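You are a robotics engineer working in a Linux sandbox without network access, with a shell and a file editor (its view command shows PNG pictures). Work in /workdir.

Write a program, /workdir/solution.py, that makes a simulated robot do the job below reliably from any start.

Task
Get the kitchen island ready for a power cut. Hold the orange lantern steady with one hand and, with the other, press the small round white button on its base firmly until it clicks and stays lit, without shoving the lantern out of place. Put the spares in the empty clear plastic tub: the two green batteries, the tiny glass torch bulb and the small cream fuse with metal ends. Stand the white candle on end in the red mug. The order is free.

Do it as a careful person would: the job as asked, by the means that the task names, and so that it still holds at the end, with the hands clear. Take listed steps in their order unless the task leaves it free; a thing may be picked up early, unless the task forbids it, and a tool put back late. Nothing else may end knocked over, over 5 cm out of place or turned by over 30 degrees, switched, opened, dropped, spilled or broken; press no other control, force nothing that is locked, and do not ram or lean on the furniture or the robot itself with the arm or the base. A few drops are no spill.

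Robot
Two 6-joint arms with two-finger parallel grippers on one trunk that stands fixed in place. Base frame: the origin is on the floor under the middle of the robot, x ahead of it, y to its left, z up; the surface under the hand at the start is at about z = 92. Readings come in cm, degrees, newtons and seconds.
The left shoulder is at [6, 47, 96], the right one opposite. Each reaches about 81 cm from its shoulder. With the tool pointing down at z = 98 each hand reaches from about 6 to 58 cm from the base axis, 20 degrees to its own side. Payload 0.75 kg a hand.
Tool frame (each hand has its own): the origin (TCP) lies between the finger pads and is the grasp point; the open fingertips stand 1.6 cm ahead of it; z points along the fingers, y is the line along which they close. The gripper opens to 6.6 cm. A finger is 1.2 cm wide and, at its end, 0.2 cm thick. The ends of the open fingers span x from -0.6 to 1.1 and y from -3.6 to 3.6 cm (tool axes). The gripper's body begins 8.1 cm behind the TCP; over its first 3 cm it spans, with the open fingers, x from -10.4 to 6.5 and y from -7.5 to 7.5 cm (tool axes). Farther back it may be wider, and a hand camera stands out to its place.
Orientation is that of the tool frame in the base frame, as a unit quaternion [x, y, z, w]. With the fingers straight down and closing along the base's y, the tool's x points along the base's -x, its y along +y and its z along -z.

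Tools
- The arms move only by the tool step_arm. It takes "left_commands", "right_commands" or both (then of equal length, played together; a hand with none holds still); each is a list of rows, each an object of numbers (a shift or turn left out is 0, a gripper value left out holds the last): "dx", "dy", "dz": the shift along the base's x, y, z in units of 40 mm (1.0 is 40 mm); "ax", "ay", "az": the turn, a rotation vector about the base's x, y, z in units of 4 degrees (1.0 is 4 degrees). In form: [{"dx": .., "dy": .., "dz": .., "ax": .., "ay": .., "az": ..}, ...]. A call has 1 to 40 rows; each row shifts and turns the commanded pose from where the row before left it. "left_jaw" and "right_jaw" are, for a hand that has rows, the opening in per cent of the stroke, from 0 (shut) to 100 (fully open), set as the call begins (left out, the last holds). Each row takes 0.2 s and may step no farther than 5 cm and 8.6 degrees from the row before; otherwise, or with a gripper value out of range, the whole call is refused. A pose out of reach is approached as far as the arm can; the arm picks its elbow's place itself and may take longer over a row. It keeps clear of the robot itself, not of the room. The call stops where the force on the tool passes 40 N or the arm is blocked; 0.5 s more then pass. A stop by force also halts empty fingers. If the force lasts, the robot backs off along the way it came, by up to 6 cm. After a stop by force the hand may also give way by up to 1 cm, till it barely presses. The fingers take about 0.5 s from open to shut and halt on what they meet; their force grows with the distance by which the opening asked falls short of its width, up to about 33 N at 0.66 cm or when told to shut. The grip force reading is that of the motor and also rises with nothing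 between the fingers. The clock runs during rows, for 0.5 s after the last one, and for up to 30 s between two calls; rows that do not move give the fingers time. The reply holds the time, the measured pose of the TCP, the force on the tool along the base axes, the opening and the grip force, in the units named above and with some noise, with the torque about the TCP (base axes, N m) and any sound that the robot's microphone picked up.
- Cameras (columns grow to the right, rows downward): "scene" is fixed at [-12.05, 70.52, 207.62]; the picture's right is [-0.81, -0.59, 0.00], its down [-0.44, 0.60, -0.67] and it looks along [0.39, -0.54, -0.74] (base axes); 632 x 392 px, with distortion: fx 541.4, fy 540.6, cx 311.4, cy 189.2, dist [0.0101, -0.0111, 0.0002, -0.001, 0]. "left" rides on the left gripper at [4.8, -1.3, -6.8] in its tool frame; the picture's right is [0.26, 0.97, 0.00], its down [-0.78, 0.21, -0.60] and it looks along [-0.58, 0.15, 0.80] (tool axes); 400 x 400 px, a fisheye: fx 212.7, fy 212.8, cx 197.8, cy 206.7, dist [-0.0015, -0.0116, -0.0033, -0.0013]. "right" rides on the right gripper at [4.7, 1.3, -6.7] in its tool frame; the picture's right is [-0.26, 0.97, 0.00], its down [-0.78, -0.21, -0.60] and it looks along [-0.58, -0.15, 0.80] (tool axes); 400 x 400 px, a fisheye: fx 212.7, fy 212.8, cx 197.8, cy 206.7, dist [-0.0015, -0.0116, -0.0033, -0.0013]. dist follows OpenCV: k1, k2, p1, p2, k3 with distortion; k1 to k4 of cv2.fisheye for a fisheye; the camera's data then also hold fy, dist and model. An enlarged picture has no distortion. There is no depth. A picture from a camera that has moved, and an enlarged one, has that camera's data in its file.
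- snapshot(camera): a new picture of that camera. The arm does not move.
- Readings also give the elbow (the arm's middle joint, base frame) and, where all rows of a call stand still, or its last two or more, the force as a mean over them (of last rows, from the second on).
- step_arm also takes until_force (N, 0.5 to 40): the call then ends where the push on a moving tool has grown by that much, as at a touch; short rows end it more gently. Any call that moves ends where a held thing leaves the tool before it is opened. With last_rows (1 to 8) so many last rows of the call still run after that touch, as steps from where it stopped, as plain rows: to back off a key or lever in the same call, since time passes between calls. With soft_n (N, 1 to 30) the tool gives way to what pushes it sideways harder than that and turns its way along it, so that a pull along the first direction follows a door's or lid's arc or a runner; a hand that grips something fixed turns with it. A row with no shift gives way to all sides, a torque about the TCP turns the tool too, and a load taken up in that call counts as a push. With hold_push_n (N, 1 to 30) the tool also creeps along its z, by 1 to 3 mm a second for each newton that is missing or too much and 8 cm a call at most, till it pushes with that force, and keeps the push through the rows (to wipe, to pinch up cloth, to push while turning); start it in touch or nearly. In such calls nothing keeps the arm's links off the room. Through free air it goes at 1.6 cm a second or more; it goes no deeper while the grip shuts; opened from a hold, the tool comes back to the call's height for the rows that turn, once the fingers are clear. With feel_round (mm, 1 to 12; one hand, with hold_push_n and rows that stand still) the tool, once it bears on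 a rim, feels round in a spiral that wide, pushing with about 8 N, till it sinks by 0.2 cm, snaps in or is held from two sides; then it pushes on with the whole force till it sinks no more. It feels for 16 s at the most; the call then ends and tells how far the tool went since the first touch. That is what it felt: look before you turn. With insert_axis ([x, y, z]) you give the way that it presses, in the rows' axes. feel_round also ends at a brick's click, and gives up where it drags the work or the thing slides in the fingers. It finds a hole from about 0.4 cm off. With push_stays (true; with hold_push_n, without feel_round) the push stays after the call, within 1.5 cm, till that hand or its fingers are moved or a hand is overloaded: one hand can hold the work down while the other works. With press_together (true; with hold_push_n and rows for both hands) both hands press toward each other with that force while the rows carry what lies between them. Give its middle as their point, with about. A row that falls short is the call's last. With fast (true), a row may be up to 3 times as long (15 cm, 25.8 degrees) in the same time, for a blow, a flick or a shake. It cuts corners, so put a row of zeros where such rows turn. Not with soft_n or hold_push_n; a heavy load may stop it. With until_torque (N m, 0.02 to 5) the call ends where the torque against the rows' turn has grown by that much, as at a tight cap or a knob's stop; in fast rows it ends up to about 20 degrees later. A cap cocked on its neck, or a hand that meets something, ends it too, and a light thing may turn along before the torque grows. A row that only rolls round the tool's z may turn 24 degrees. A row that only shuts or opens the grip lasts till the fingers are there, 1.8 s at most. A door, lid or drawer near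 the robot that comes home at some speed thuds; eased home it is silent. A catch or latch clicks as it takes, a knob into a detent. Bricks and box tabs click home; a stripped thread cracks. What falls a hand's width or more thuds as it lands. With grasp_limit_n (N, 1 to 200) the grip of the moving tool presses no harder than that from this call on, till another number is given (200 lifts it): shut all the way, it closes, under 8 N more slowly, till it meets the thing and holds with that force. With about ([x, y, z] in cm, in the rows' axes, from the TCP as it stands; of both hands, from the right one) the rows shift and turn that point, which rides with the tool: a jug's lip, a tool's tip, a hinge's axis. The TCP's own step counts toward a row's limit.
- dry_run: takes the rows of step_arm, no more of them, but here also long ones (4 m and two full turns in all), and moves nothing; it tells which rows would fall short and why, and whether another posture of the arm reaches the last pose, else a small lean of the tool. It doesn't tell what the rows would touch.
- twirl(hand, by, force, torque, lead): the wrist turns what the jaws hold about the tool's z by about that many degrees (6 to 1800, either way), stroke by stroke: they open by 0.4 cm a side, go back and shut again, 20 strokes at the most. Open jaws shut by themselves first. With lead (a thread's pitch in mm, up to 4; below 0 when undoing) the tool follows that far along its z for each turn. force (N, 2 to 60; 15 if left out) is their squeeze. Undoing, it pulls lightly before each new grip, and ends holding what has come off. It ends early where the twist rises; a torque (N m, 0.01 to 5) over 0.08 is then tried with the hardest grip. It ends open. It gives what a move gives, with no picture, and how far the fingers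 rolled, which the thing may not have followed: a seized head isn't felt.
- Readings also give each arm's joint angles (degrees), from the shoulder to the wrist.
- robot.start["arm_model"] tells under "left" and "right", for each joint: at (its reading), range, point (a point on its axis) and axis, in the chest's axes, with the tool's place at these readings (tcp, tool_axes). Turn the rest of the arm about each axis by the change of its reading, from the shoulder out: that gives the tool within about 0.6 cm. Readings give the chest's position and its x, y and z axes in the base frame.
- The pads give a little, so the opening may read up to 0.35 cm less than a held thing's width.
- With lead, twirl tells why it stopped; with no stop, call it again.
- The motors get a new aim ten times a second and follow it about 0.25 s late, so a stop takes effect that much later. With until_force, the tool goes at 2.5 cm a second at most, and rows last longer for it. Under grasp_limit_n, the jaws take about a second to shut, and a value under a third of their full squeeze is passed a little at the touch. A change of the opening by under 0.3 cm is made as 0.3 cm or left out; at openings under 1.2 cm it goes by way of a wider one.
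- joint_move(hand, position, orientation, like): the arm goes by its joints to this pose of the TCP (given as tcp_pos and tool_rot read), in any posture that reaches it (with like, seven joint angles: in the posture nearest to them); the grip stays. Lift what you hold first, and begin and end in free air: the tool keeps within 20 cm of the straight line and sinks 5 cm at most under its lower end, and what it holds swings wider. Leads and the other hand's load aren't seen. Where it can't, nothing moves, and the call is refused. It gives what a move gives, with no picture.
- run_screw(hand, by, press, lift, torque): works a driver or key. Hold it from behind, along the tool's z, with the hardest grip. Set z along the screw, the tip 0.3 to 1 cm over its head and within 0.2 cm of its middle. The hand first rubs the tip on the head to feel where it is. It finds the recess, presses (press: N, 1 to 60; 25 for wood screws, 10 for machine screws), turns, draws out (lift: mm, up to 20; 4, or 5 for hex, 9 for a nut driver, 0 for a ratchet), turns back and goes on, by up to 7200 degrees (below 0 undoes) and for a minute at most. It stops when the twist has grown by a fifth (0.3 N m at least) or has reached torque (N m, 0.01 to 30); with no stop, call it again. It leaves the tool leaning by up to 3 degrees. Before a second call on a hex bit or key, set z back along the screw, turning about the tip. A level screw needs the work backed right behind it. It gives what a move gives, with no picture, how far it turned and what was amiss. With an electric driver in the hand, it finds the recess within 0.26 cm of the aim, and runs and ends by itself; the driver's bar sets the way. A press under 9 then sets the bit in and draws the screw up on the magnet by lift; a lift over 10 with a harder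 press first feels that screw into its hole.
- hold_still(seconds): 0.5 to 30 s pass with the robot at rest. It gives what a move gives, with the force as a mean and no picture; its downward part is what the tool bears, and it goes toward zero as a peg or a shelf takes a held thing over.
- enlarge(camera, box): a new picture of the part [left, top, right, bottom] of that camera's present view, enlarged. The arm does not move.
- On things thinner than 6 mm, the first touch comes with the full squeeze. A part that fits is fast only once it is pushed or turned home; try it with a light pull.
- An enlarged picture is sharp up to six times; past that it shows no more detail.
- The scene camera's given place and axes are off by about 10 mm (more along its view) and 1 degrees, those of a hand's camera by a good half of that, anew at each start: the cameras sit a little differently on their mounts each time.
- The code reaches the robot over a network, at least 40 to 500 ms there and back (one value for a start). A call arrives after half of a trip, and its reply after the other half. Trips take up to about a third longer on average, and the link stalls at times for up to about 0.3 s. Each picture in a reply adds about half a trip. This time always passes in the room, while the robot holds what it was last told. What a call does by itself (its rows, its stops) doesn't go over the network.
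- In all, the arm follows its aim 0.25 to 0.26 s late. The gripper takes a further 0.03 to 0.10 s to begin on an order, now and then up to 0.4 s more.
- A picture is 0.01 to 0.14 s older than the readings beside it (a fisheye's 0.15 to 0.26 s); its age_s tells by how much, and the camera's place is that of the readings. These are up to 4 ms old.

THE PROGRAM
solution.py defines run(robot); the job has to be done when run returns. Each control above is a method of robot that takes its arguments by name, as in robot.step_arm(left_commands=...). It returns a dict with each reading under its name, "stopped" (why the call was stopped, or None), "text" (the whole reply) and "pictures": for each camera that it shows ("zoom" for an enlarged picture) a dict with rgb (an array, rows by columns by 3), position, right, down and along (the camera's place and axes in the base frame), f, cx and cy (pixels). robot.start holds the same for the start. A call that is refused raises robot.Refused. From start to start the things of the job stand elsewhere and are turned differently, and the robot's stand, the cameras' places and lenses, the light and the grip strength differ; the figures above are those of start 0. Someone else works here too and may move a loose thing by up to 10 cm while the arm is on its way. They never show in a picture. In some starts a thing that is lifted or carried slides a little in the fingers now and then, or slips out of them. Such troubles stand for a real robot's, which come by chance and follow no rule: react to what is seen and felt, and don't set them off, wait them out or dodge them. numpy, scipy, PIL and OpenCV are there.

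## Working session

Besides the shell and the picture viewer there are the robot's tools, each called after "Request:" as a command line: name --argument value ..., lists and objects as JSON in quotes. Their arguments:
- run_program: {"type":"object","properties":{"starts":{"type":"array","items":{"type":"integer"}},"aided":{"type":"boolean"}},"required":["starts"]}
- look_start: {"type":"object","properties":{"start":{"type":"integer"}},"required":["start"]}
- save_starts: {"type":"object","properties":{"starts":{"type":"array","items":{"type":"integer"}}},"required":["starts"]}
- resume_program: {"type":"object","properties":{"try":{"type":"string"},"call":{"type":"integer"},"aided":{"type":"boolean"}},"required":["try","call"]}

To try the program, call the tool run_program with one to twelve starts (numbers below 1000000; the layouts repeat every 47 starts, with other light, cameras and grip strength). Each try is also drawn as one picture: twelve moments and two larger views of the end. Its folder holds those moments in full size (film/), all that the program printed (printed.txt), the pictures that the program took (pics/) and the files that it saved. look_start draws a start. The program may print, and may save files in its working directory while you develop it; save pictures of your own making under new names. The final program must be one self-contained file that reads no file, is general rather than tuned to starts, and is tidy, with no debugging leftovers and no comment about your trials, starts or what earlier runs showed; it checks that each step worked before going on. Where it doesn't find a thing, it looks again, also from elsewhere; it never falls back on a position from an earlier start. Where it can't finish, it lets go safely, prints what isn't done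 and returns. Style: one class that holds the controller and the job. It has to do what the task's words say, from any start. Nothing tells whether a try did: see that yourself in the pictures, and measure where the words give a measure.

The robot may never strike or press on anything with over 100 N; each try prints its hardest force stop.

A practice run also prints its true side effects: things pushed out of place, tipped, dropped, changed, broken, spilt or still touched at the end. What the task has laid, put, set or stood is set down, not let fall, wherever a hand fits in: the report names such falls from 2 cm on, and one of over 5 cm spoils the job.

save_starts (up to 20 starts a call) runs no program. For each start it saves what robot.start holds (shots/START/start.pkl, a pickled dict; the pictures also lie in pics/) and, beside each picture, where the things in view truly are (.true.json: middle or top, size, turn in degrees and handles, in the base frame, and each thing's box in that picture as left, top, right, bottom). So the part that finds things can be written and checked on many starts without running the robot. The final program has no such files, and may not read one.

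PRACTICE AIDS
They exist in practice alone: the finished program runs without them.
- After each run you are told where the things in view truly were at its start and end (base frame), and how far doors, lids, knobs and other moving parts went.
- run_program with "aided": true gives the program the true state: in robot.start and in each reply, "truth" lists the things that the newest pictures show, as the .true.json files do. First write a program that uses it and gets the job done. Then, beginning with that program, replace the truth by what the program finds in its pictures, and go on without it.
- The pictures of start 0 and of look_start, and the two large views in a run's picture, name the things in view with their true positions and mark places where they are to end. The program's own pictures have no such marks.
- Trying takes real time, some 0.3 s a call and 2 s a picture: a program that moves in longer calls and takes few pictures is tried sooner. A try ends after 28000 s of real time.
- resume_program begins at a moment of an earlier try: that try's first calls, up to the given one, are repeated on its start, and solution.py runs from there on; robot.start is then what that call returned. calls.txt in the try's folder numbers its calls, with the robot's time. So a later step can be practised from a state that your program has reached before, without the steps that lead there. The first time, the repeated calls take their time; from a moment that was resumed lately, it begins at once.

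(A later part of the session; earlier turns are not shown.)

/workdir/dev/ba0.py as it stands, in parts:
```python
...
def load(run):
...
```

```bash
cd /workdir; cat src/40_ctrl.py
```

```text
# ----------------------------------------------------------------- the job

class PowerCutJob:
    """Drives both arms, keeps track of the things and does the job."""

    def __init__(self, robot):
        self.robot, self.reply = robot, robot.start
        self.random = np.random.default_rng(0)
        self.arms = [make_arm(name, robot.start) for name in ("left", "right")]
        for arm in self.arms:
            camera, (tcp, tool) = make_view(robot.start["pictures"][arm.name]), self.read_pose(arm)
            arm.lens, arm.lens_axes = (camera.position - tcp) @ tool, tool.T @ camera.axes
        self.scene_error = np.zeros(6)
        self.chart = np.zeros(CHART_SHAPE, np.float32)
        self.edge = WORK_LOW[0]
        self.views, self.things, self.clutter = [], [], []

    # -- readings

    def call(self, control, **arguments):
        reply = getattr(self.robot, control)(**arguments)
        if "left_tcp_pos" in reply:
            self.reply = reply
        return reply

    def other(self, arm):
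        return self.arms[arm is self.arms[0]]

    def width(self, arm):
        return self.reply[f"{arm.name}_width"]

    def force(self, arm):
        return np.array(self.reply[f"{arm.name}_ft_force"])

    def read_pose(self, arm):
        return (np.array(self.reply[f"{arm.name}_tcp_pos"]),
                Rotation.from_quat(self.reply[f"{arm.name}_tool_rot"]).as_matrix())

    def read_joints(self, arm, pose=None):
        """The motors' angles, refined by the tool's pose, which reads more finely."""
        q = np.array(self.reply[f"{arm.name}_joint angles"])[arm.joints] * arm.sense
        fine = inverse(arm, *(pose or self.read_pose(arm)), np.sign(q[4]))
        return fine if np.abs(fine - q).max() < 1.0 else q

    def joints(self, arm):
        return self.read_joints(arm) + arm.offsets

    def pose(self, arm, q=None):
        """The best estimate of the tool's true pose."""
        tcp, tool = forward(arm, self.joints(arm) if q is None else q)
        return tcp + arm.slip[:3], turn(arm.slip[3:]) @ tool

    def solve(self, arm, tcp, tool, branch):
        return inverse(arm, tcp - arm.slip[:3], turn(-arm.slip[3:]) @ tool, branch)

    # -- moving

    def send(self, arm, aims, rest=1, **options):
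        """Leads the aim through some joint angles, the first of which it is at."""
        tcp, tool = forward(arm, np.array(aims))
        steps = np.hstack([np.diff(tcp, axis=0), turn_between(tool[:-1], tool[1:])]) if len(aims) > 1 else []
        rows = []
        for step in steps:
            parts = int(max(length(step[:3]) / 4.8, length(step[3:]) / 8.3)) + 1
            rows += [dict(zip(("dx", "dy", "dz", "ax", "ay", "az"), (step / 4 / parts).tolist()))] * parts
        rows += [{"dx": 0.0}] * rest
        for first in range(0, len(rows), 40):
            reply = self.call("step_arm", **{f"{arm.name}_commands": rows[first:first + 40]}, **options)
            if reply["stopped"]:
                raise Setback(f"the {arm.name} arm was stopped: {reply['stopped']}")
        return reply

    def aim_for(self, arm, q):
        """The aim that brings the soft joints to a posture, against their friction and the arm's burden."""
        return q - arm.offsets + trail(arm, q, arm.way) + joint_torques(arm, q, arm.burden) / STIFFNESS

    def drive(self, arm, path, pace=2.8, **options):
        """Follows a path of joint angles through free air at some cm a row."""
        last = turned = self.joints(arm)
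        aims = [self.aim_for(arm, last)]
        for goal in path:
            tcp, tool = forward(arm, np.linspace(last, goal, 9))
            extent = max(length(np.diff(tcp, axis=0)).sum(), length(turn_between(tool[:-1], tool[1:])).sum() / 2.4,
                         np.abs(goal - last).max() / 2.8)
            for q in np.linspace(last, goal, int(extent / pace) + 2)[1:]:
                clear = np.abs(q - turned) > 0.08
                arm.way, turned = np.where(clear, np.sign(q - turned), arm.way), np.where(clear, q, turned)
                aims.append(self.aim_for(arm, q))
            last = goal
        self.send(arm, aims, **options)
        arm.aim = self.aim_for(arm, self.joints(arm))

    def calibrate_friction(self, arm):
        """Rocks all joints a little and sets the leads by the motion that is lost on turning back."""
        middle, lost = self.joints(arm), []
        for way in (1, -1, 1):
            goal = middle + way * np.array([1.2, -1.8, 2.0, 2.0, 2.0, 2.0])
            self.drive(arm, [goal], pace=0.7)
            lost.append((goal - self.joints(arm)) / (trail(arm, middle, arm.way) - trail(arm, middle, -arm.way)))
        arm.friction = np.clip(0.9 * arm.friction * (1 + np.mean(lost[1:], axis=0)), 0.2, 1.6)

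    def bear(self, arm, force, q=None):
        """Makes the fingertips exert a force on what they touch, at a posture or where they are."""
        q = self.joints(arm) if q is None else q
        change = joint_torques(arm, q, force - arm.burden)
        arm.way, arm.burden = np.where(np.abs(change) > 0.02, np.sign(change), arm.way), force
        aims, arm.aim = np.linspace(arm.aim, self.aim_for(arm, q), 4), self.aim_for(arm, q)
        return self.send(arm, aims, rest=2)

    def line(self, arm, q, tcp, tool, count=None):
        """Joint angles along the straight way from a posture to a tool pose."""
        start, facing = self.pose(arm, q)
        swing = turn_between(facing, tool)
        count = count or int(max(length(tcp - start), length(swing) / 3)) + 1
        share = np.linspace(0, 1, count + 1)[1:, None]
        return self.solve(arm, start + share * (tcp - start), turn(share * swing) @ facing, np.sign(q[4]))

    def glide(self, arm, tcp, tool=None, pace=1.0, within=0.15):
        """Moves the tool straight to a pose and corrects what the soft joints leave over."""
        tool = self.pose(arm)[1] if tool is None else tool
        for _ in range(4):
            here = self.joints(arm)
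            path = self.line(arm, here, tcp, tool)
            if np.abs(np.diff(np.vstack([here, path]), axis=0)).max() > 25:
                raise Setback(f"the {arm.name} arm cannot move straight there")
            self.drive(arm, path, pace)
            reached, facing = self.pose(arm)
            if length(reached - tcp) < within and length(turn_between(facing, tool)) < 8 * within:
                break

    def nudge(self, arm, shift, **options):
        """Shifts an arm's aim, whether or not the tool can follow."""
        rows = [dict(zip(("dx", "dy", "dz"), (shift / 8).tolist()))] * 2 + [{"dx": 0.0}] * 2
        return self.call("step_arm", **{f"{arm.name}_commands": rows}, **options)

    def set_jaw(self, arm, opening, force=200):
        """Opens or shuts a gripper and gives the width it comes to."""
        self.send(arm, [self.joints(arm)], rest=6 if force < 200 else 3, grasp_limit_n=force,
                  **{f"{arm.name}_jaw": float(np.clip(100 * opening / STROKE, 0, 100))})
        arm.opening = self.width(arm)
        return arm.opening

    # -- planning

    def solids(self, arm, without=(), surface=True):
        """All that an arm has to keep clear of."""
        other = self.other(arm)
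        solids = arm_solids(other, self.joints(other)) + self.clutter + [worktop] * surface
        for thing in self.things:
            if not any(thing is left_out for left_out in without):
                solids += thing_solids(thing)
        return solids

    def gap(self, arm, q, solids, opening=None, load=None):
        """The least gap that postures leave to the solids and to the arm itself."""
        centres, radii = arm_spheres(arm, q, arm.opening if opening is None else opening, arm.load if load is None else load)
        return np.minimum(clearance(centres, radii, solids), own_gap(arm, q, centres, radii) + 1.5)

    def route(self, arm, goal, margin=2.5):
        """A clear path of straight legs in joint space, or None."""
        start, solids = self.joints(arm), self.solids(arm)
        ends = np.array([start, goal])
        end_tcps, end_gaps = forward(arm, ends)[0], self.gap(arm, ends, solids)

        def clear(a, b):
            q = np.linspace(a, b, int(np.abs(b - a).max() / 2.5) + 3)
            tcp = forward(arm, q)[0]
            away = length(tcp[:, None] - end_tcps)
            needed = np.minimum(margin, (end_gaps - 0.3 + 0.12 * away).min(1))
            inward = np.minimum(self.edge + 4, (end_tcps[:, 0] - 1 + 0.2 * away).min(1))
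            over = tcp[:, 0] > (inward if arm.load is not None else 10)
            return bool(over.all() and (self.gap(arm, q, solids) > needed).all())

        if clear(start, goal):
            return [goal]
        weights = np.array([2.0, 1.5, 1.2, 0.5, 0.7, 0.3])
        for spread in (12, 25, 45):
            vias = start + self.random.random((500, 1)) * (goal - start) + self.random.normal(0, spread, (500, 6)) / weights
            vias = vias[comfort(arm, vias) > 0]
            vias = vias[self.gap(arm, vias, solids) > margin]
            vias = vias[np.argsort(length(weights * (vias - start)) + length(weights * (vias - goal)))][:70]
            reached, reaching = [], []
            for via in vias:
                out, back = clear(start, via), clear(via, goal)
                if out and back:
                    return [via, goal]
                reached, reaching = reached + [via] * out, reaching + [via] * back
            for a in reached[:6]:
                for b in reaching[:6]:
                    if clear(a, b):
                        return [a, b, goal]
        return None

    def travel(self, arm, goal):
        """Moves an arm to a posture by a clear way."""
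        path = self.route(arm, goal)
        if path is None:
            raise Setback(f"the {arm.name} arm has no clear way")
        self.drive(arm, path)
        if np.abs(self.joints(arm) - goal).max() > 8:
            motor = goal - arm.offsets
            tcp, tool = forward(arm, motor)
            self.call("joint_move", hand=arm.name, position=tcp.tolist(),
                      orientation=Rotation.from_matrix(tool).as_quat().tolist(),
                      like=np.insert(motor * arm.sense, 2, 0).tolist())

    def postures(self, arm, tcp, tool):
        """For each tool pose, the more comfortable of the wrist's two postures, and its comfort."""
        both = np.array([self.solve(arm, tcp, tool, branch) for branch in (1, -1)])
        ease = comfort(arm, both)
        bent_down = (ease[0] > 3) & (np.abs(both[0, ..., 3]) < 125) | (ease[0] >= ease[1])
        return np.where(bent_down[..., None], both[0], both[1]), np.where(bent_down, ease[0], ease[1])

    def assess(self, arm, tcp, tool, back, solids, opening, load=None, most=300):
        """Rates tool poses with the straight way to them from a little back. Gives both postures and the costs."""
        q, ease = self.postures(arm, tcp, tool)
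        way = np.array([q] + [self.solve(arm, tcp + share * back, tool, np.sign(q[:, 4])) for share in (0.2, 0.55, 1)])
        ease = np.where(np.abs(np.diff(way, axis=0)).max((0, 2)) < 25, comfort(arm, way).min(0), -1)
        gap, tried = np.zeros(len(q)), np.flatnonzero(ease > 0)[:most]
        gap[tried] = self.gap(arm, way[:, tried], solids, opening, load).min(0)
        return q, way[-1], np.where(gap > 0.3, 4 * np.exp(-np.abs(gap) / 0.7) + 1.5 * np.exp(-np.abs(ease) / 5), np.inf)

    def effort(self, arm, q):
        """A small cost for postures far from the present one."""
        return np.abs(q - self.joints(arm)) @ [1, 1, 1, 1, 1, 0.6] / 100 + (q[..., 4] * self.joints(arm)[4] < 0)

    def rest_posture(self, arm):
        """The folded posture that hides least of the worktop from the scene camera."""
        swings = np.sign(arm.shoulder[1]) * np.arange(-15, 91, 15)
        postures = np.array([[swing, -35, 95, 0, 100, 0] for swing in swings], float)
        camera = self.robot.start["pictures"]["scene"]["position"]
        rays = unit(plane_grid(WORK_LOW, (WORK_HIGH - WORK_LOW).astype(int) // 4, cell=4).reshape(-1, 3) - camera)
        centres, radii = arm_spheres(arm, postures, STROKE)
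        miss = length(np.cross((centres - camera)[:, :, None], rays)) - radii[:, None]
        return postures[np.argmin((miss < 2).any(1).sum(1) + np.abs(swings) / 15)]

    def park(self, arm):
        goal = self.rest_posture(arm)
        if np.abs(self.joints(arm) - goal).max() > 12:
            self.travel(arm, goal)
```

```bash
cd /workdir; cat src/50_see.py src/99_run.py; cat dev/build.sh dev/harness.py; cat solution.py
```

```text
    # -- seeing

    def mask_arms(self, view, own=None):
        """Marks the robot's arms as hiding the room, then takes the view's colour balance."""
        for arm in self.arms:
            q = self.joints(arm)
            centres, radii = arm_spheres(arm, q, arm.opening, arm.load)
            if arm is own:
                tcp, tool = self.pose(arm)
                for side in (-1, 1):
                    paint(view.seen, project(view, tcp + finger_outline(side, arm.opening) @ tool.T), 0)
                first = len(radii) - (0 if arm.load is None else len(arm.load))
                centres, radii = np.vstack([centres[:8], centres[first:]]), np.r_[radii[:8], radii[first:]]
            for centre, radius in zip(centres, radii + 0.6 * (arm is not own)):
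                if unit(centre - view.position) @ view.axes[:, 2] > 0.3:
                    paint(view.seen, project(view, ring(centre, centre - view.position, 1.15 * radius, 12)), 0)
        if view.model == "fisheye":
            rows, cols = np.indices(view.seen.shape)
            off_centre = np.hypot(cols - view.centre[0], rows - view.centre[1])
            view.seen[(off_centre > view.focal[0]) | (rows > view.centre[1] + 0.58 * view.focal[1])] = 0
        view.seen = grow(view.seen, -2)
        view.white = worktop_colour(view)
        return view

    def scene_picture(self, picture):
        return moved(make_view(picture), self.scene_error)

    def scene_view(self, points, detail=0.09):
        """One view of some points, joined from enlargements that resolve detail cm."""
        whole = self.scene_picture(self.robot.start["pictures"]["scene"])
        size = np.array(whole.rgb.shape[1::-1])
        zoom = np.clip(np.median(length(points - whole.position)) / whole.focal[0] / detail, 1.2, 5.8)
        pixels = np.clip(project(whole, points.reshape(-1, 3)), 0, size - 1)
        pixels = pixels[((pixels > 0) & (pixels < size - 1)).all(1)]
        if not len(pixels):
            return None
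        tile, low, high = size / zoom, pixels.min(0) - 2, pixels.max(0) + 2
        tiles = []
        for top in spaced(low[1], high[1], tile[1]):
            row = pixels[(pixels[:, 1] >= top) & (pixels[:, 1] <= top + tile[1]), 0]
            for left in spaced(row.min() - 2, row.max() + 2, tile[0]) if len(row) else ():
                corner = np.clip([left, top], 0, size - tile)
                box = np.round(np.r_[corner, corner + tile]).astype(int).tolist()
                tiles.append(self.scene_picture(self.call("enlarge", camera="scene", box=box)["pictures"]["zoom"]))
        return self.mask_arms(tiles[0] if len(tiles) == 1 else mosaic(tiles, whole))

    def hand_picture(self, arm, picture):
        """A hand camera's picture, placed where the camera is thought to be."""
        view = make_view(picture)
        read_tool = view.axes @ arm.lens_axes.T
        view.motors = self.read_joints(arm, (view.position - read_tool @ arm.lens, read_tool))
        tcp, tool = self.pose(arm, view.motors + arm.offsets)
        view.position, view.axes = tcp + tool @ (arm.lens + arm.lens_error), tool @ arm.lens_axes
        view.arm, view.points = arm, None
        return self.mask_arms(view, arm)

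    def tool_of(self, view):
        """The tool's pose, from the pose of its camera."""
        tool = view.axes @ view.arm.lens_axes.T
        return view.position - tool @ (view.arm.lens + view.arm.lens_error), tool

    def learn_pose(self, view):
        """Refits an arm's joint offsets to all its registered views, and keeps what the newest leaves over."""
        arm = view.arm
        arm.fixes.append((view.motors, *self.tool_of(view)))
        motors, tcps, tools = (np.array(part) for part in zip(*arm.fixes))

        def misfit(offsets):
            tcp, tool = forward(arm, motors + offsets)
            return np.hstack([tcps - tcp, turn_between(tool, tools)])

        arm.offsets = least_squares(lambda offsets: np.r_[(misfit(offsets) / POSE_SPREAD).ravel(), offsets / JOINT_SPREAD],
                                    arm.offsets, loss="soft_l1").x
        arm.slip = misfit(arm.offsets)[-1]

    def extend_chart(self, view):
        """Adds what a view shows of the grain where the chart has none yet."""
        found = grain(view)
        if found is not None:
            window, points, _, pattern, _ = found
            steep = length((points - view.position)[..., :2]) < (view.position[2] - TOP) * (2.2 if view.model is None else 1.2)
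            self.chart[window] = np.where((self.chart[window] == 0) & steep, pattern, self.chart[window])

    def snap(self, arm):
        """Takes a hand picture and, where the chart allows, corrects the hand's pose by it."""
        view = self.hand_picture(arm, self.call("snapshot", camera=arm.name)["pictures"][arm.name])
        fixed = register(self.chart, view, 1.0 if len(arm.fixes) > 2 else 2.5)
        if fixed is None:
            return view
        self.learn_pose(fixed)
        if fixed.position[2] > TOP + 14:
            self.extend_chart(fixed)
        return fixed

    def vantage(self, arm, point, distance, toward=-UP, slant=30, without=()):
        """A posture from which the hand camera sees a point well, looking roughly along toward, or None."""
        count = 2500
        rays = unit(toward + self.random.normal(0, np.radians(slant) / 1.5, (count, 3)))
        beside_fingers = unit(arm.lens_axes @ [0, -0.42, 1])
        tools = frame(rays, self.random.normal(size=(count, 3))) @ frame(beside_fingers, [0, 1.0, 0]).T
        lenses = point - rays * distance * self.random.uniform(0.9, 1.25, (count, 1))
        q, ease = self.postures(arm, lenses - tools @ arm.lens, tools)
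        cost = length(rays - toward) * 60 / slant + self.effort(arm, q) + 0.1 * np.maximum(12 - ease, 0)
        solids = self.solids(arm, without, surface=False)
        for i in [i for i in np.argsort(cost) if ease[i] > 2][:150]:
            sight = np.linspace(point - 2.5 * rays[i], lenses[i], 25)
            if clearance(sight, 0, solids) > 0.7 and self.gap(arm, q[i], self.solids(arm)) > 3:
                return q[i]
        return None

    def look_at(self, arm, point, distance, **options):
        """Brings a hand camera to see a point and takes a picture, or gives None."""
        posture = self.vantage(arm, point, distance, **options)
        if posture is None:
            return None
        self.travel(arm, posture)
        return self.snap(arm)

    # -- the first survey

    def survey(self):
        """Charts the worktop, calibrates the cameras and finds the things."""
        glimpses = [self.hand_picture(arm, self.robot.start["pictures"][arm.name]) for arm in self.arms]
        for arm in self.arms:
            folded = self.rest_posture(arm)
            self.drive(arm, [np.r_[self.joints(arm)[0], folded[1:]], folded])
        scene = self.scene_view(plane_grid(WORK_LOW, (WORK_HIGH - WORK_LOW).astype(int) // 2 + 1, cell=2))
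        self.extend_chart(scene)
        self.edge = front_edge(self.chart)
        self.find_lantern(scene)
        views = [register(self.chart, view, 3.0) for view in glimpses]
        for arm, glimpse, first in zip(self.arms, glimpses, views[:]):
            if first is not None:
                self.learn_pose(first)
            own = [glimpse]
            for inward, aside in ((18, 42), (17, 22), (9, 6)):
                spot = at_height([self.edge + inward, aside * np.sign(arm.shoulder[1])], 0)
                own.append(self.look_at(arm, spot, 30))
            self.calibrate_friction(arm)
            self.park(arm)
            own = [view for view in own if view is not None]
            self.calibrate_lens(arm, own)
            views += own[1:]
        self.views = self.calibrate_scene(scene, [view for view in views if view is not None and view.points is not None])

    def calibrate_lens(self, arm, views):
        """Finds where the hand camera truly sits on its hand."""
        for _ in range(3):
            in_tool = [SimpleNamespace(**{**vars(view), "position": arm.lens, "axes": arm.lens_axes}) for view in views]
            error = camera_offset(in_tool, arm.opening)
            if error is not None:
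                arm.lens_error = error
                return
            spot = at_height([self.edge + 8, arm.shoulder[1] * self.random.uniform(0.7, 1.1)], 0)
            views = views + [view for view in [self.look_at(arm, spot, 18)] if view is not None]
        raise Setback(f"the {arm.name} camera does not show the fingertips")

    def calibrate_scene(self, scene, views):
        """Fits the scene camera's pose to the hand views, redraws the chart and gives all views anew."""
        picks = [np.linspace(0, len(view.points) - 1, 40).astype(int) for view in views]

        def placed(values):
            camera, result = moved(scene, values[:6]), []
            for i, view in enumerate(views):
                arm, first = view.arm, 6 + 6 * (view.arm is self.arms[1])
                tcp, tool = forward(arm, view.motors + values[first:first + 6])
                rays = (view.points[picks[i]] - scene.position) @ scene.axes @ camera.axes.T
                lens = SimpleNamespace(**{**vars(view), "position": tcp + tool @ (arm.lens + arm.lens_error),
                                          "axes": tool @ arm.lens_axes})
                result.append((moved(lens, values[18 + 6 * i:24 + 6 * i]),
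                               camera.position + rays * (TOP - camera.position[2]) / rays[:, 2:]))
            return result

        spread = np.r_[np.ones(6), JOINT_SPREAD, JOINT_SPREAD, np.tile(POSE_SPREAD, len(views))]

        def misfit(values):
            errors = [project(view, points) - view.pixels[pick] for (view, points), pick in zip(placed(values), picks)]
            return np.r_[np.ravel(errors) / 0.7, values / spread]

        start = np.r_[np.zeros(6), self.arms[0].offsets, self.arms[1].offsets, np.zeros(6 * len(views))]
        values = least_squares(misfit, start, method="lm", x_scale=spread, max_nfev=12 * len(start)).x
        self.scene_error = values[:6]
        scene, views = moved(scene, values[:6]), [view for view, _ in placed(values)]
        self.chart[:] = 0
        for arm in self.arms:
            arm.fixes = []
        for view in [scene] + views:
            self.extend_chart(view)
        for view in views:
            self.learn_pose(view)
        self.edge = front_edge(self.chart)
        return [scene] + views


def run(robot):
    PowerCutJob(robot).run()
#!/bin/bash
cat /workdir/src/[0-9]*.py > /workdir/dev/job.py && python3 -m py_compile /workdir/dev/job.py
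"""Development only: records every call, and replays records."""
import pickle, sys, time, traceback, contextlib, numpy as np
np.set_printoptions(suppress=True,linewidth=200,precision=2)
class Recorder:
    def __init__(s,robot): s._r=robot; s.start=robot.start; s.Refused=robot.Refused; s.log=[('start',{},robot.start)]; s.t=0
    def __getattr__(s,name):
        if name[0]=='_': raise AttributeError(name)
        def call(**k):
            try: r=getattr(s._r,name)(**k)
            except s.Refused as e: s.log.append((name,k,{'refused':str(e)})); print('   REFUSED',name,e); raise
            s.log.append((name,k,r)); s.t=r.get('time',s.t)
            if r.get('stopped'): print('   STOPPED',len(s.log)-1,r['stopped'])
            for a in r:
                if 'sound' in a or 'hear' in a: print('   SOUND',len(s.log)-1,a,r[a])
            return r
        return call
class End(BaseException): pass
class Replay:
    class Refused(Exception): pass
    def __init__(s,run,stop=None): s.log=pickle.load(open(run+'/log.pkl','rb')); s.start=s.log[0][2]; s.n=0; s.stop=stop or len(s.log)
    def __getattr__(s,name):
        if name[0]=='_': raise AttributeError(name)
        def call(**k):
            s.n+=1
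            if s.n>=min(s.stop,len(s.log)): raise End('end')
            n,kk,r=s.log[s.n]
            if n!=name: raise End(f'diverged at {s.n}: {name} vs {n}')
            if 'refused' in r: raise s.Refused(r['refused'])
            return r
        return call
def main(robot,body):
    rec=Recorder(robot); t0=time.time()
    with open('log.txt','w',buffering=1) as f, contextlib.redirect_stdout(f):
        try: body(rec)
        except Exception: traceback.print_exc(file=f); err=traceback.format_exc()[-300:]
        else: err=''
        print('real time',round(time.time()-t0),'cpu',round(time.process_time()))
    pickle.dump(rec.log,open('log.pkl','wb'))
    if err: print(err)
import sys; sys.path.insert(0,'/workdir/dev')
from job import *
import harness, pickle, aid
class J(PowerCutJob):
    def find_lantern(s,scene):
        s.things=aid.from_truth(s.robot.start['truth']); s.lantern=[t for t in s.things if t.kind=='lantern'][0]
    def tell(s,what=''):
        r=s.call('snapshot',camera='scene'); T=r['truth']
        print('  truth',what,[(t['centre'],t.get('yaw'),t.get('tilt')) for t in T if 'wind-up' in t['name']], [t['now'] for t in T if 'switch' in t['name']])
        for t in aid.from_truth(T):
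            if t.kind=='lantern': s.lantern.centre,s.lantern.yaw=t.centre,t.yaw
    def blob(s,v):
        L=s.lantern; g=np.arange(-2.5,2.5,0.05); P=np.stack(np.broadcast_arrays(g[:,None],-6.25,4.5+g[None]),-1)
        px=project(v,on(L,P)); t=sample(tones(v),px); m=((t[...,1]<0.3)&(sample(v.seen,px)>0.9)).astype(np.uint8)
        n,lab,st,c=cv2.connectedComponentsWithStats(m); k=1+np.argmin(length(c[1:]-50)+100*(st[1:,4]<300))
        print('blob',(c[k][::-1]-50)*0.05,st[k,4]*0.0025); d=(c[k][::-1]-50)*0.05
        return on(L,BUTTON+[d[0],0,d[1]])
    def exp(s):
        L=s.lantern; rnd=s.random; best=None
        normal=heading(L.yaw-90); button=on(L,BUTTON)
        for holder in s.arms:
            presser=s.other(holder); n=2500
            tools=about(2,L.yaw)@about(0,rnd.uniform(-90,90,n))@about(1,rnd.uniform(-70,70,n))@DOWN@about(2,180*rnd.integers(0,2,n))
            tcp=on(L,[0,0,BAR])-0.3*tools[...,2]
            q,pre,cost=s.assess(holder,tcp,tools,-5*tools[...,2],s.solids(holder),4.0); cost=cost+4*np.exp(-(q[:,2]-40)/15)+2*np.abs(tools[:,2,1]); i=cost.argmin()
            if not np.isfinite(cost[i]): continue
            z=unit(-normal+rnd.normal(0,0.5,(n,3))); z=z[z@-normal>0.57]; pt=frame(z,rnd.normal(size=z.shape)); ptcp=button-pt@TIP
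            solids=s.solids(presser,[L])+[eased(x,button) for x in thing_solids(L)]+arm_solids(holder,q[i])
            q2,pre2,c2=s.assess(presser,ptcp,pt,3*normal,solids,0); c2=c2+2*(1+z@normal)+8*np.maximum(0.1-pt[...,0]@-normal,0)+4*np.exp(-(q2[:,2]-40)/15); j=c2.argmin()
            print(holder.name,cost[i],c2[j],q[i],q2[j],z[j]@normal)
            if np.isfinite(c2[j]) and (best is None or cost[i]+c2[j]<best[0]): best=(cost[i]+c2[j],holder,tcp[i],tools[i],pre[i],ptcp[j],pt[j],pre2[j])
        _,holder,tcp,tool,pre,ptcp,pt,pre2=best; presser=s.other(holder)
        print('tool',tool[:,2])
        s.set_jaw(holder,4.0); s.travel(holder,pre); v=s.snap(holder); print('reg',v.points is not None)
        s.glide(holder,tcp,tool); print('width',s.set_jaw(holder,0)); s.tell('gripped')
        p0,R0=s.pose(holder); q0=s.joints(holder)
        def rep(w): print(w,s.pose(holder)[0]-p0,turn_between(R0,s.pose(holder)[1]),'dq',s.joints(holder)-q0,s.force(holder))
        s.set_jaw(presser,0); s.travel(presser,pre2); v=s.snap(presser); print('reg',v.points is not None)
        for f in (6,12,17):
            s.bear(holder,-f*UP,q0); rep(('push',f))
        s.tell('pushed'); normal=heading(L.yaw-90)
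        v=s.snap(presser); button=s.blob(v); ptcp=button-pt@TIP
        def tip(): p,R=s.pose(presser); return (p+R@TIP-button)@about(2,L.yaw)
        s.glide(presser,ptcp+1.0*normal,pt); print('friction',holder.friction,presser.friction,tip())
        for k in range(26):
            t=tip(); r=s.nudge(presser,about(2,L.yaw)@[-0.6*t[0],0.25,-0.6*t[2]])
            print('press',k,tip(),s.force(presser)@about(2,L.yaw),s.pose(holder)[0]-p0)
            if tip()[1]>0 and k%2: s.tell()
            if tip()[1]>1.6 or r['stopped']: break
        s.snap(presser)
        s.nudge(presser,3*normal)
        s.glide(presser,ptcp+4*normal,pt); s.snap(presser); s.tell('released')
        s.bear(holder,0*UP,q0); s.set_jaw(holder,4.0); s.glide(holder,tcp-6*tool[:,2],tool); s.tell('end')
        s.scene_view(on(L,[[0,0,0],[0,0,26]]))
def body(robot):
    j=J(robot); j.survey()
    print('scene',j.scene_error,'edge',j.edge)
    for v in j.views: v.cues={}
    pickle.dump(dict(views=j.views,chart=j.chart.astype(np.float16),edge=j.edge,arms=j.arms,scene_error=j.scene_error),open('survey.pkl','wb'))
    j.exp()
def run(robot): harness.main(robot,body)
```

```bash
cd /workdir; ls runs; ls runs/012_start18; cat runs/012_start18/printed.txt | head -30; cat runs/012_start18/log.txt | cut -c1-220 | tail -50; python3 - <<'E'
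import pickle
L=pickle.load(open('/workdir/runs/012_start18/log.pkl','rb'))
for t in L[0][2]['truth']: print(t)
for n,k,r in L:
    if 'heard' in r: print(r['text'][:900]); break
E
```

```text
002_start1
004_start4
005_start4
006_start4
007_start1
007_start25
008_start0
008_start2
009_start1
009_start10
009_start25
010_start1
011_start15
011_start20
011_start28
012_start18
012_start5
013_start0
013_start11
calls.txt
film
film.png
log.pkl
log.txt
pics
printed.txt
solution.py
survey.pkl
ob.py", line 642, in send
    raise Setback(f"the {arm.name} arm was stopped: {reply['stopped']}")
job.Setback: the right arm was stopped: stopped in row 3 (right hand): the force on the tool passed its limit at 40 N (the readings are from after the stop); the commanded pose is now the measured one

blob [ 0.6  -0.42] 3.9225
   SOUND 41 heard click
reg True [22.07 18.97 -2.1 ]
press 3 [0.03 0.08 0.37] [ -6.48 -12.13  -6.4 ] [-0.01  0.01 -0.05]
  truth  [([55.2, -17.1, 105.4], -110.0, 0)] [0.4]
press 5 [0.17 0.19 1.12] [ -5.23 -11.06  -5.  ] [-0.    0.01 -0.06]
  truth  [([55.2, -17.1, 105.4], -110.0, 0)] [0.4]
press 7 [0.1  0.36 1.42] [14.19  7.51 -0.2 ] [ 0.01  0.01 -0.07]
  truth  [([55.2, -17.1, 105.4], -110.0, 0)] [0.4]
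press 9 [0.04 0.51 1.75] [ -5.77 -13.38  -2.8 ] [ 0.24 -0.2  -0.47]
  truth  [([55.2, -17.1, 105.4], -111.0, 0)] [-0.0]
press 11 [0.28 0.54 2.88] [-18.73 -28.51  -2.4 ] [ 0.25 -0.2  -0.48]
  truth  [([55.2, -17.1, 105.4], -111.0, 0)] [-0.0]
press 13 [0.3  0.58 3.1 ] [ -2.52 -14.36   1.  ] [ 0.26 -0.2  -0.48]
  truth  [([55.2, -17.1, 105.4], -111.0, 0)] [-0.0]
press 15 [0.4  0.61 3.33] [ -3.82 -15.18   3.3 ] [ 0.28 -0.21 -0.49]
  truth  [([55.2, -17.1, 105.4], -111.0, 0)] [-0.0]
press 17 [0.45 0.63 3.35] [-16.53 -30.34  -2.4 ] [ 0.28 -0.21 -0.49]
  truth  [([55.2, -17.1, 105.4], -111.0, 0)] [-0.0]
press 19 [0.47 0.63 3.36] [ 4.58 -9.7   3.6 ] [ 0.29 -0.21 -0.49]
  truth  [([55.2, -17.1, 105.4], -111.0, 0)] [-0.0]
press 21 [0.48 0.65 3.41] [-15.75 -29.29  -1.  ] [ 0.31 -0.2  -0.51]
  truth  [([55.2, -17.1, 105.4], -111.0, 0)] [-0.0]
press 23 [0.5  0.65 3.49] [ -4.49 -20.68   2.3 ] [ 0.31 -0.2  -0.51]
  truth  [([55.2, -17.1, 105.4], -111.0, 0)] [-0.0]
press 25 [0.57 0.66 3.64] [ -4.05 -19.87   1.4 ] [ 0.32 -0.21 -0.51]
  truth  [([55.2, -17.1, 105.4], -111.0, 0)] [-0.0]
press 27 [0.61 0.68 3.74] [ -1.58 -18.49   2.8 ] [ 0.32 -0.21 -0.52]
  truth  [([55.2, -17.1, 105.4], -111.0, 0)] [-0.0]
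   STOPPED 70 stopped in row 5 (left hand): the force on the tool passed its limit at 40 N (the readings are from after the stop); the commanded pose is now the measured one
the left arm was stopped: stopped in row 5 (left hand): the force on the tool passed its limit at 40 N (the readings are from after the stop); the commanded pose is now the measured one
  truth released [([55.3, -17.2, 105.4], -111.0, 0)] [-0.0]
   STOPPED 76 stopped in row 3 (right hand): the force on the tool passed its limit at 40 N (the readings are from after the stop); the commanded pose is now the measured one
Traceback (most recent call last):
  File "/workdir/dev/harness.py", line 34, in main
    try: body(rec)
         ~~~~^^^^^
  File "solution.py", line 59, in body
    j.exp()
    ~~~~~^^
  File "solution.py", line 52, in exp
    s.bear(holder,0*UP); s.set_jaw(holder,4.0); s.glide(holder,tcp-6*tool[:,2],tool); s.tell('end')
    ~~~~~~^^^^^^^^^^^^^
  File "/workdir/dev/job.py", line 671, in bear
    return self.send(arm, aims, rest=2)
           ~~~~~~~~~^^^^^^^^^^^^^^^^^^^
  File "/workdir/dev/job.py", line 642, in send
    raise Setback(f"the {arm.name} arm was stopped: {reply['stopped']}")
job.Setback: the right arm was stopped: stopped in row 3 (right hand): the force on the tool passed its limit at 40 N (the readings are from after the stop); the commanded pose is now the measured one
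real time 346 cpu 9
{'name': 'wind-up lantern', 'centre': [55.2, -17.1, 105.4], 'size': [12.0, 12.0, 26.8], 'yaw': -110.0, 'tilt': 0, 'foot_top_z': [92.0, 118.8], 'handles': [[55.2, -17.1, 118.2]]}
{'name': 'lantern switch', 'centre': [49.2, -14.9, 96.5], 'handles': [[48.9, -14.8, 96.5]], 'moves': 'slides', 'axis': [0.94, -0.35, 0.0], 'now': -0.0, 'shut_open': [0.0, 0.4]}
{'name': 'torch battery', 'centre': [43.8, 28.9, 95.0], 'size': [3.4, 3.4, 6.1], 'yaw': 62.0, 'tilt': 0, 'foot_top_z': [92.0, 98.1]}
{'name': 'food tub', 'centre': [56.5, 10.2, 95.5], 'size': [12.0, 12.0, 7.0], 'yaw': -80.0, 'tilt': 0, 'foot_top_z': [92.0, 99.0]}
{'name': 'torch battery', 'centre': [48.6, 21.5, 95.0], 'size': [3.4, 3.4, 6.1], 'yaw': -150.0, 'tilt': 0, 'foot_top_z': [92.0, 98.1]}
{'name': 'torch bulb', 'centre': [37.6, -7.4, 92.6], 'size': [1.2, 2.8, 1.2], 'yaw': 53.0, 'tilt': 0, 'foot_top_z': [92.0, 93.2]}
{'name': 'cartridge fuse', 'centre': [37.1, 20.6, 92.7], 'size': [1.4, 5.0, 1.4], 'yaw': -131.0, 'tilt': 0, 'foot_top_z': [92.0, 93.4]}
{'name': 'household candle', 'centre': [50.9, -32.8, 93.1], 'size': [2.1, 16.0, 2.1], 'yaw': -75.0, 'tilt': 164, 'foot_top_z': [91.8, 94.3]}
{'name': 'red mug', 'centre': [52.8, -46.4, 96.5], 'size': [11.7, 7.8, 9.0], 'yaw': 40.0, 'tilt': 0, 'foot_top_z': [92.0, 101.0], 'handles': [[56.8, -43.1, 97.1]]}
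{'name': 'lantern crank', 'centre': [52.1, -25.4, 95.5], 'handles': [[51.9, -26.0, 94.6]], 'moves': 'turns', 'axis': [0.35, 0.94, 0.0], 'pivot': [53.1, -22.8, 99.8], 'now': 0.1, 'shut_open': [0.0, 360.0]}
{'name': 'sugar cane stick', 'centre': [64.2, 43.0, 93.4], 'size': [3.0, 3.0, 16.0], 'yaw': -176.0, 'tilt': 91, 'foot_top_z': [91.6, 95.2]}
{'name': 'sugar cane stick', 'centre': [67.8, 43.0, 93.4], 'size': [3.0, 3.0, 16.0], 'yaw': -4.0, 'tilt': 91, 'foot_top_z': [91.6, 95.2]}
{'name': 'juice glass', 'centre': [67.0, -33.0, 96.8], 'size': [7.4, 7.2, 9.5], 'yaw': 90.0, 'tilt': 0, 'foot_top_z': [92.0, 101.5]}
time: 77.3
left_tcp_pos: [47.18, -14.95, 97.06]
left_tool_rot: [0.653, -0.557, 0.512, -0.036]
left_ft_force: [-13.4, 23.5, -0.7]
left_ft_torque: [-0.22, -0.07, -0.25]
left_width: 0.0
left_finger_force: 21.3
left_joint angles: [62.3, 55.8, 0.0, 36.8, 138.6, -35.5, 4.1]
left_elbow: [19.11, 22.1, 107.89]
right_tcp_pos: [55.06, -16.36, 119.0]
right_tool_rot: [-0.579, 0.733, -0.06, 0.351]
right_ft_force: [-7.0, -5.6, 12.4]
right_ft_torque: [0.15, -0.16, -0.01]
right_width: 0.95
right_finger_force: 29.7
right_joint angles: [33.0, 23.6, 0.0, 41.1, -3.1, 73.8, -43.9]
right_elbow: [20.61, -37.49, 121.1]
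left joints allow a turn about the tool's z of: [180.0, -170.0]
chest position: [-0.02, 0.02, 95.99]
chest axes: [[1.0, 0.0, 0.0002], [0.0, 1.0, -0.0002], [-0.0002, 0.0002, 1.0]]
heard: click
```

```bash
cd /workdir; cat dev/aid.py dev/truth.py dev/showsurvey.py dev/lastpics.py dev/montage.py; cat runs/013_start0/log.txt | tail -20
```

```text
from job import *
KINDS={'wind-up lantern':'lantern','torch battery':'battery','food tub':'tub','torch bulb':'bulb','cartridge fuse':'fuse','household candle':'candle','red mug':'mug','juice glass':'glass'}
def from_truth(T):
    out=[]
    for t in T:
        k=KINDS.get(t['name'])
        if not k: continue
        c=np.array(t['centre'],float); yaw=t['yaw']
        if k=='mug': c=c-heading(yaw)*1.95
        if k in('bulb','fuse','candle'): yaw+=90
        th=make_thing(k,c,yaw); th.z=c[2]; th.tilt=t.get('tilt'); out.append(th)
    return out
import json,os
def things(s):
    T=[]
    for c in ('scene','left','right'):
        f=f'/workdir/shots/{s}/pics/000_{c}.true.json'
        if not os.path.exists(f): continue
        for t in json.load(open(f))['things']:
            if not any(u['name']==t['name'] and u['centre']==t['centre'] for u in T): T.append(t)
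    return T
import sys,pickle; sys.path.insert(0,'/workdir/dev')
from job import *
import truth
from PIL import Image
run=sys.argv[1]; s=int(run.split('start')[1].strip('/'))%47
D=pickle.load(open(run+'/survey.pkl','rb'))
T=truth.things(s)
ims=[]
for v in D['views']:
    im=np.clip(v.rgb,0,255).astype(np.uint8).copy()
    im[v.seen==0]=im[v.seen==0]//2+np.array([60,0,0],np.uint8)
    for t in T:
        p=project(v,np.array(t['centre'],float))
        if np.abs(p).max()<3000: cv2.drawMarker(im,tuple(np.round(p).astype(int).tolist()),(255,0,255),cv2.MARKER_CROSS,9,1)
    ims.append(im)
sc=ims[0]; k=1600/sc.shape[1]; sc=cv2.resize(sc,None,fx=k,fy=k,interpolation=cv2.INTER_AREA)
rows=[sc]
h=ims[1:]
while len(h)%4: h.append(np.zeros((400,400,3),np.uint8))
for i in range(0,len(h),4): rows.append(np.hstack(h[i:i+4]))
Image.fromarray(np.vstack(rows)).save('/tmp/a.png')
Image.fromarray(np.clip(128+50*D['chart'].astype(np.float32),0,255).astype(np.uint8)).save('/tmp/b.png')
import sys,pickle; sys.path.insert(0,'/workdir/dev')
import numpy as np, cv2
from PIL import Image
n=int(sys.argv[1]); rows=[]
for run in sys.argv[2:]:
    log=pickle.load(open(run+'/log.pkl','rb'))
    P=[(i,k['camera'],list(r['pictures'].values())[0]['rgb']) for i,(m,k,r) in enumerate(log) if m in('snapshot','enlarge') and k['camera']!='scene'][-n:]
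    ims=[cv2.putText(p.copy(),f'{i}{c[0]}',(2,16),0,0.6,(0,255,0),2) for i,c,p in P]
    rows+=ims+[np.zeros((400,400,3),np.uint8)]*(n-len(ims))
c=min(5,len(rows)) if n>2 else 4
while len(rows)%c: rows.append(np.zeros((400,400,3),np.uint8))
Image.fromarray(np.vstack([np.hstack(rows[i:i+c]) for i in range(0,len(rows),c)])).save('/tmp/a.png')
import sys, cv2, numpy as np
def montage(files,out,cols=3,scale=1.0):
    ims=[cv2.imread(f) for f in files]
    h=max(i.shape[0] for i in ims); w=max(i.shape[1] for i in ims)
    rows=(len(ims)+cols-1)//cols
    M=np.zeros((rows*h,cols*w,3),np.uint8)
    for k,i in enumerate(ims):
        M[k//cols*h:k//cols*h+i.shape[0],k%cols*w:k%cols*w+i.shape[1]]=i
    if scale!=1: M=cv2.resize(M,None,fx=scale,fy=scale,interpolation=cv2.INTER_AREA if scale<1 else cv2.INTER_CUBIC)
    cv2.imwrite(out,M)
if __name__=='__main__':
    montage(sys.argv[4:],sys.argv[1],int(sys.argv[2]),float(sys.argv[3]))
Traceback (most recent call last):
  File "/workdir/dev/harness.py", line 34, in main
    try: body(rec)
         ~~~~^^^^^
  File "solution.py", line 56, in body
    j=J(robot); j.survey()
                ~~~~~~~~^^
  File "/workdir/dev/job.py", line 951, in survey
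    own.append(self.look_at(arm, spot, 30))
               ~~~~~~~~~~~~^^^^^^^^^^^^^^^
  File "/workdir/dev/job.py", line 929, in look_at
    self.travel(arm, posture)
    ~~~~~~~~~~~^^^^^^^^^^^^^^
  File "/workdir/dev/job.py", line 770, in travel
    raise Setback(f"the {arm.name} arm has no clear way")
job.Setback: the left arm has no clear way
real time 22 cpu 2
```

```bash
cd /workdir; python3 dev/showsurvey.py runs/011_start15 && python3 -c "
from PIL import Image; print(Image.open('/tmp/a.png').size)"
```

```text
(1600, 1579)
```

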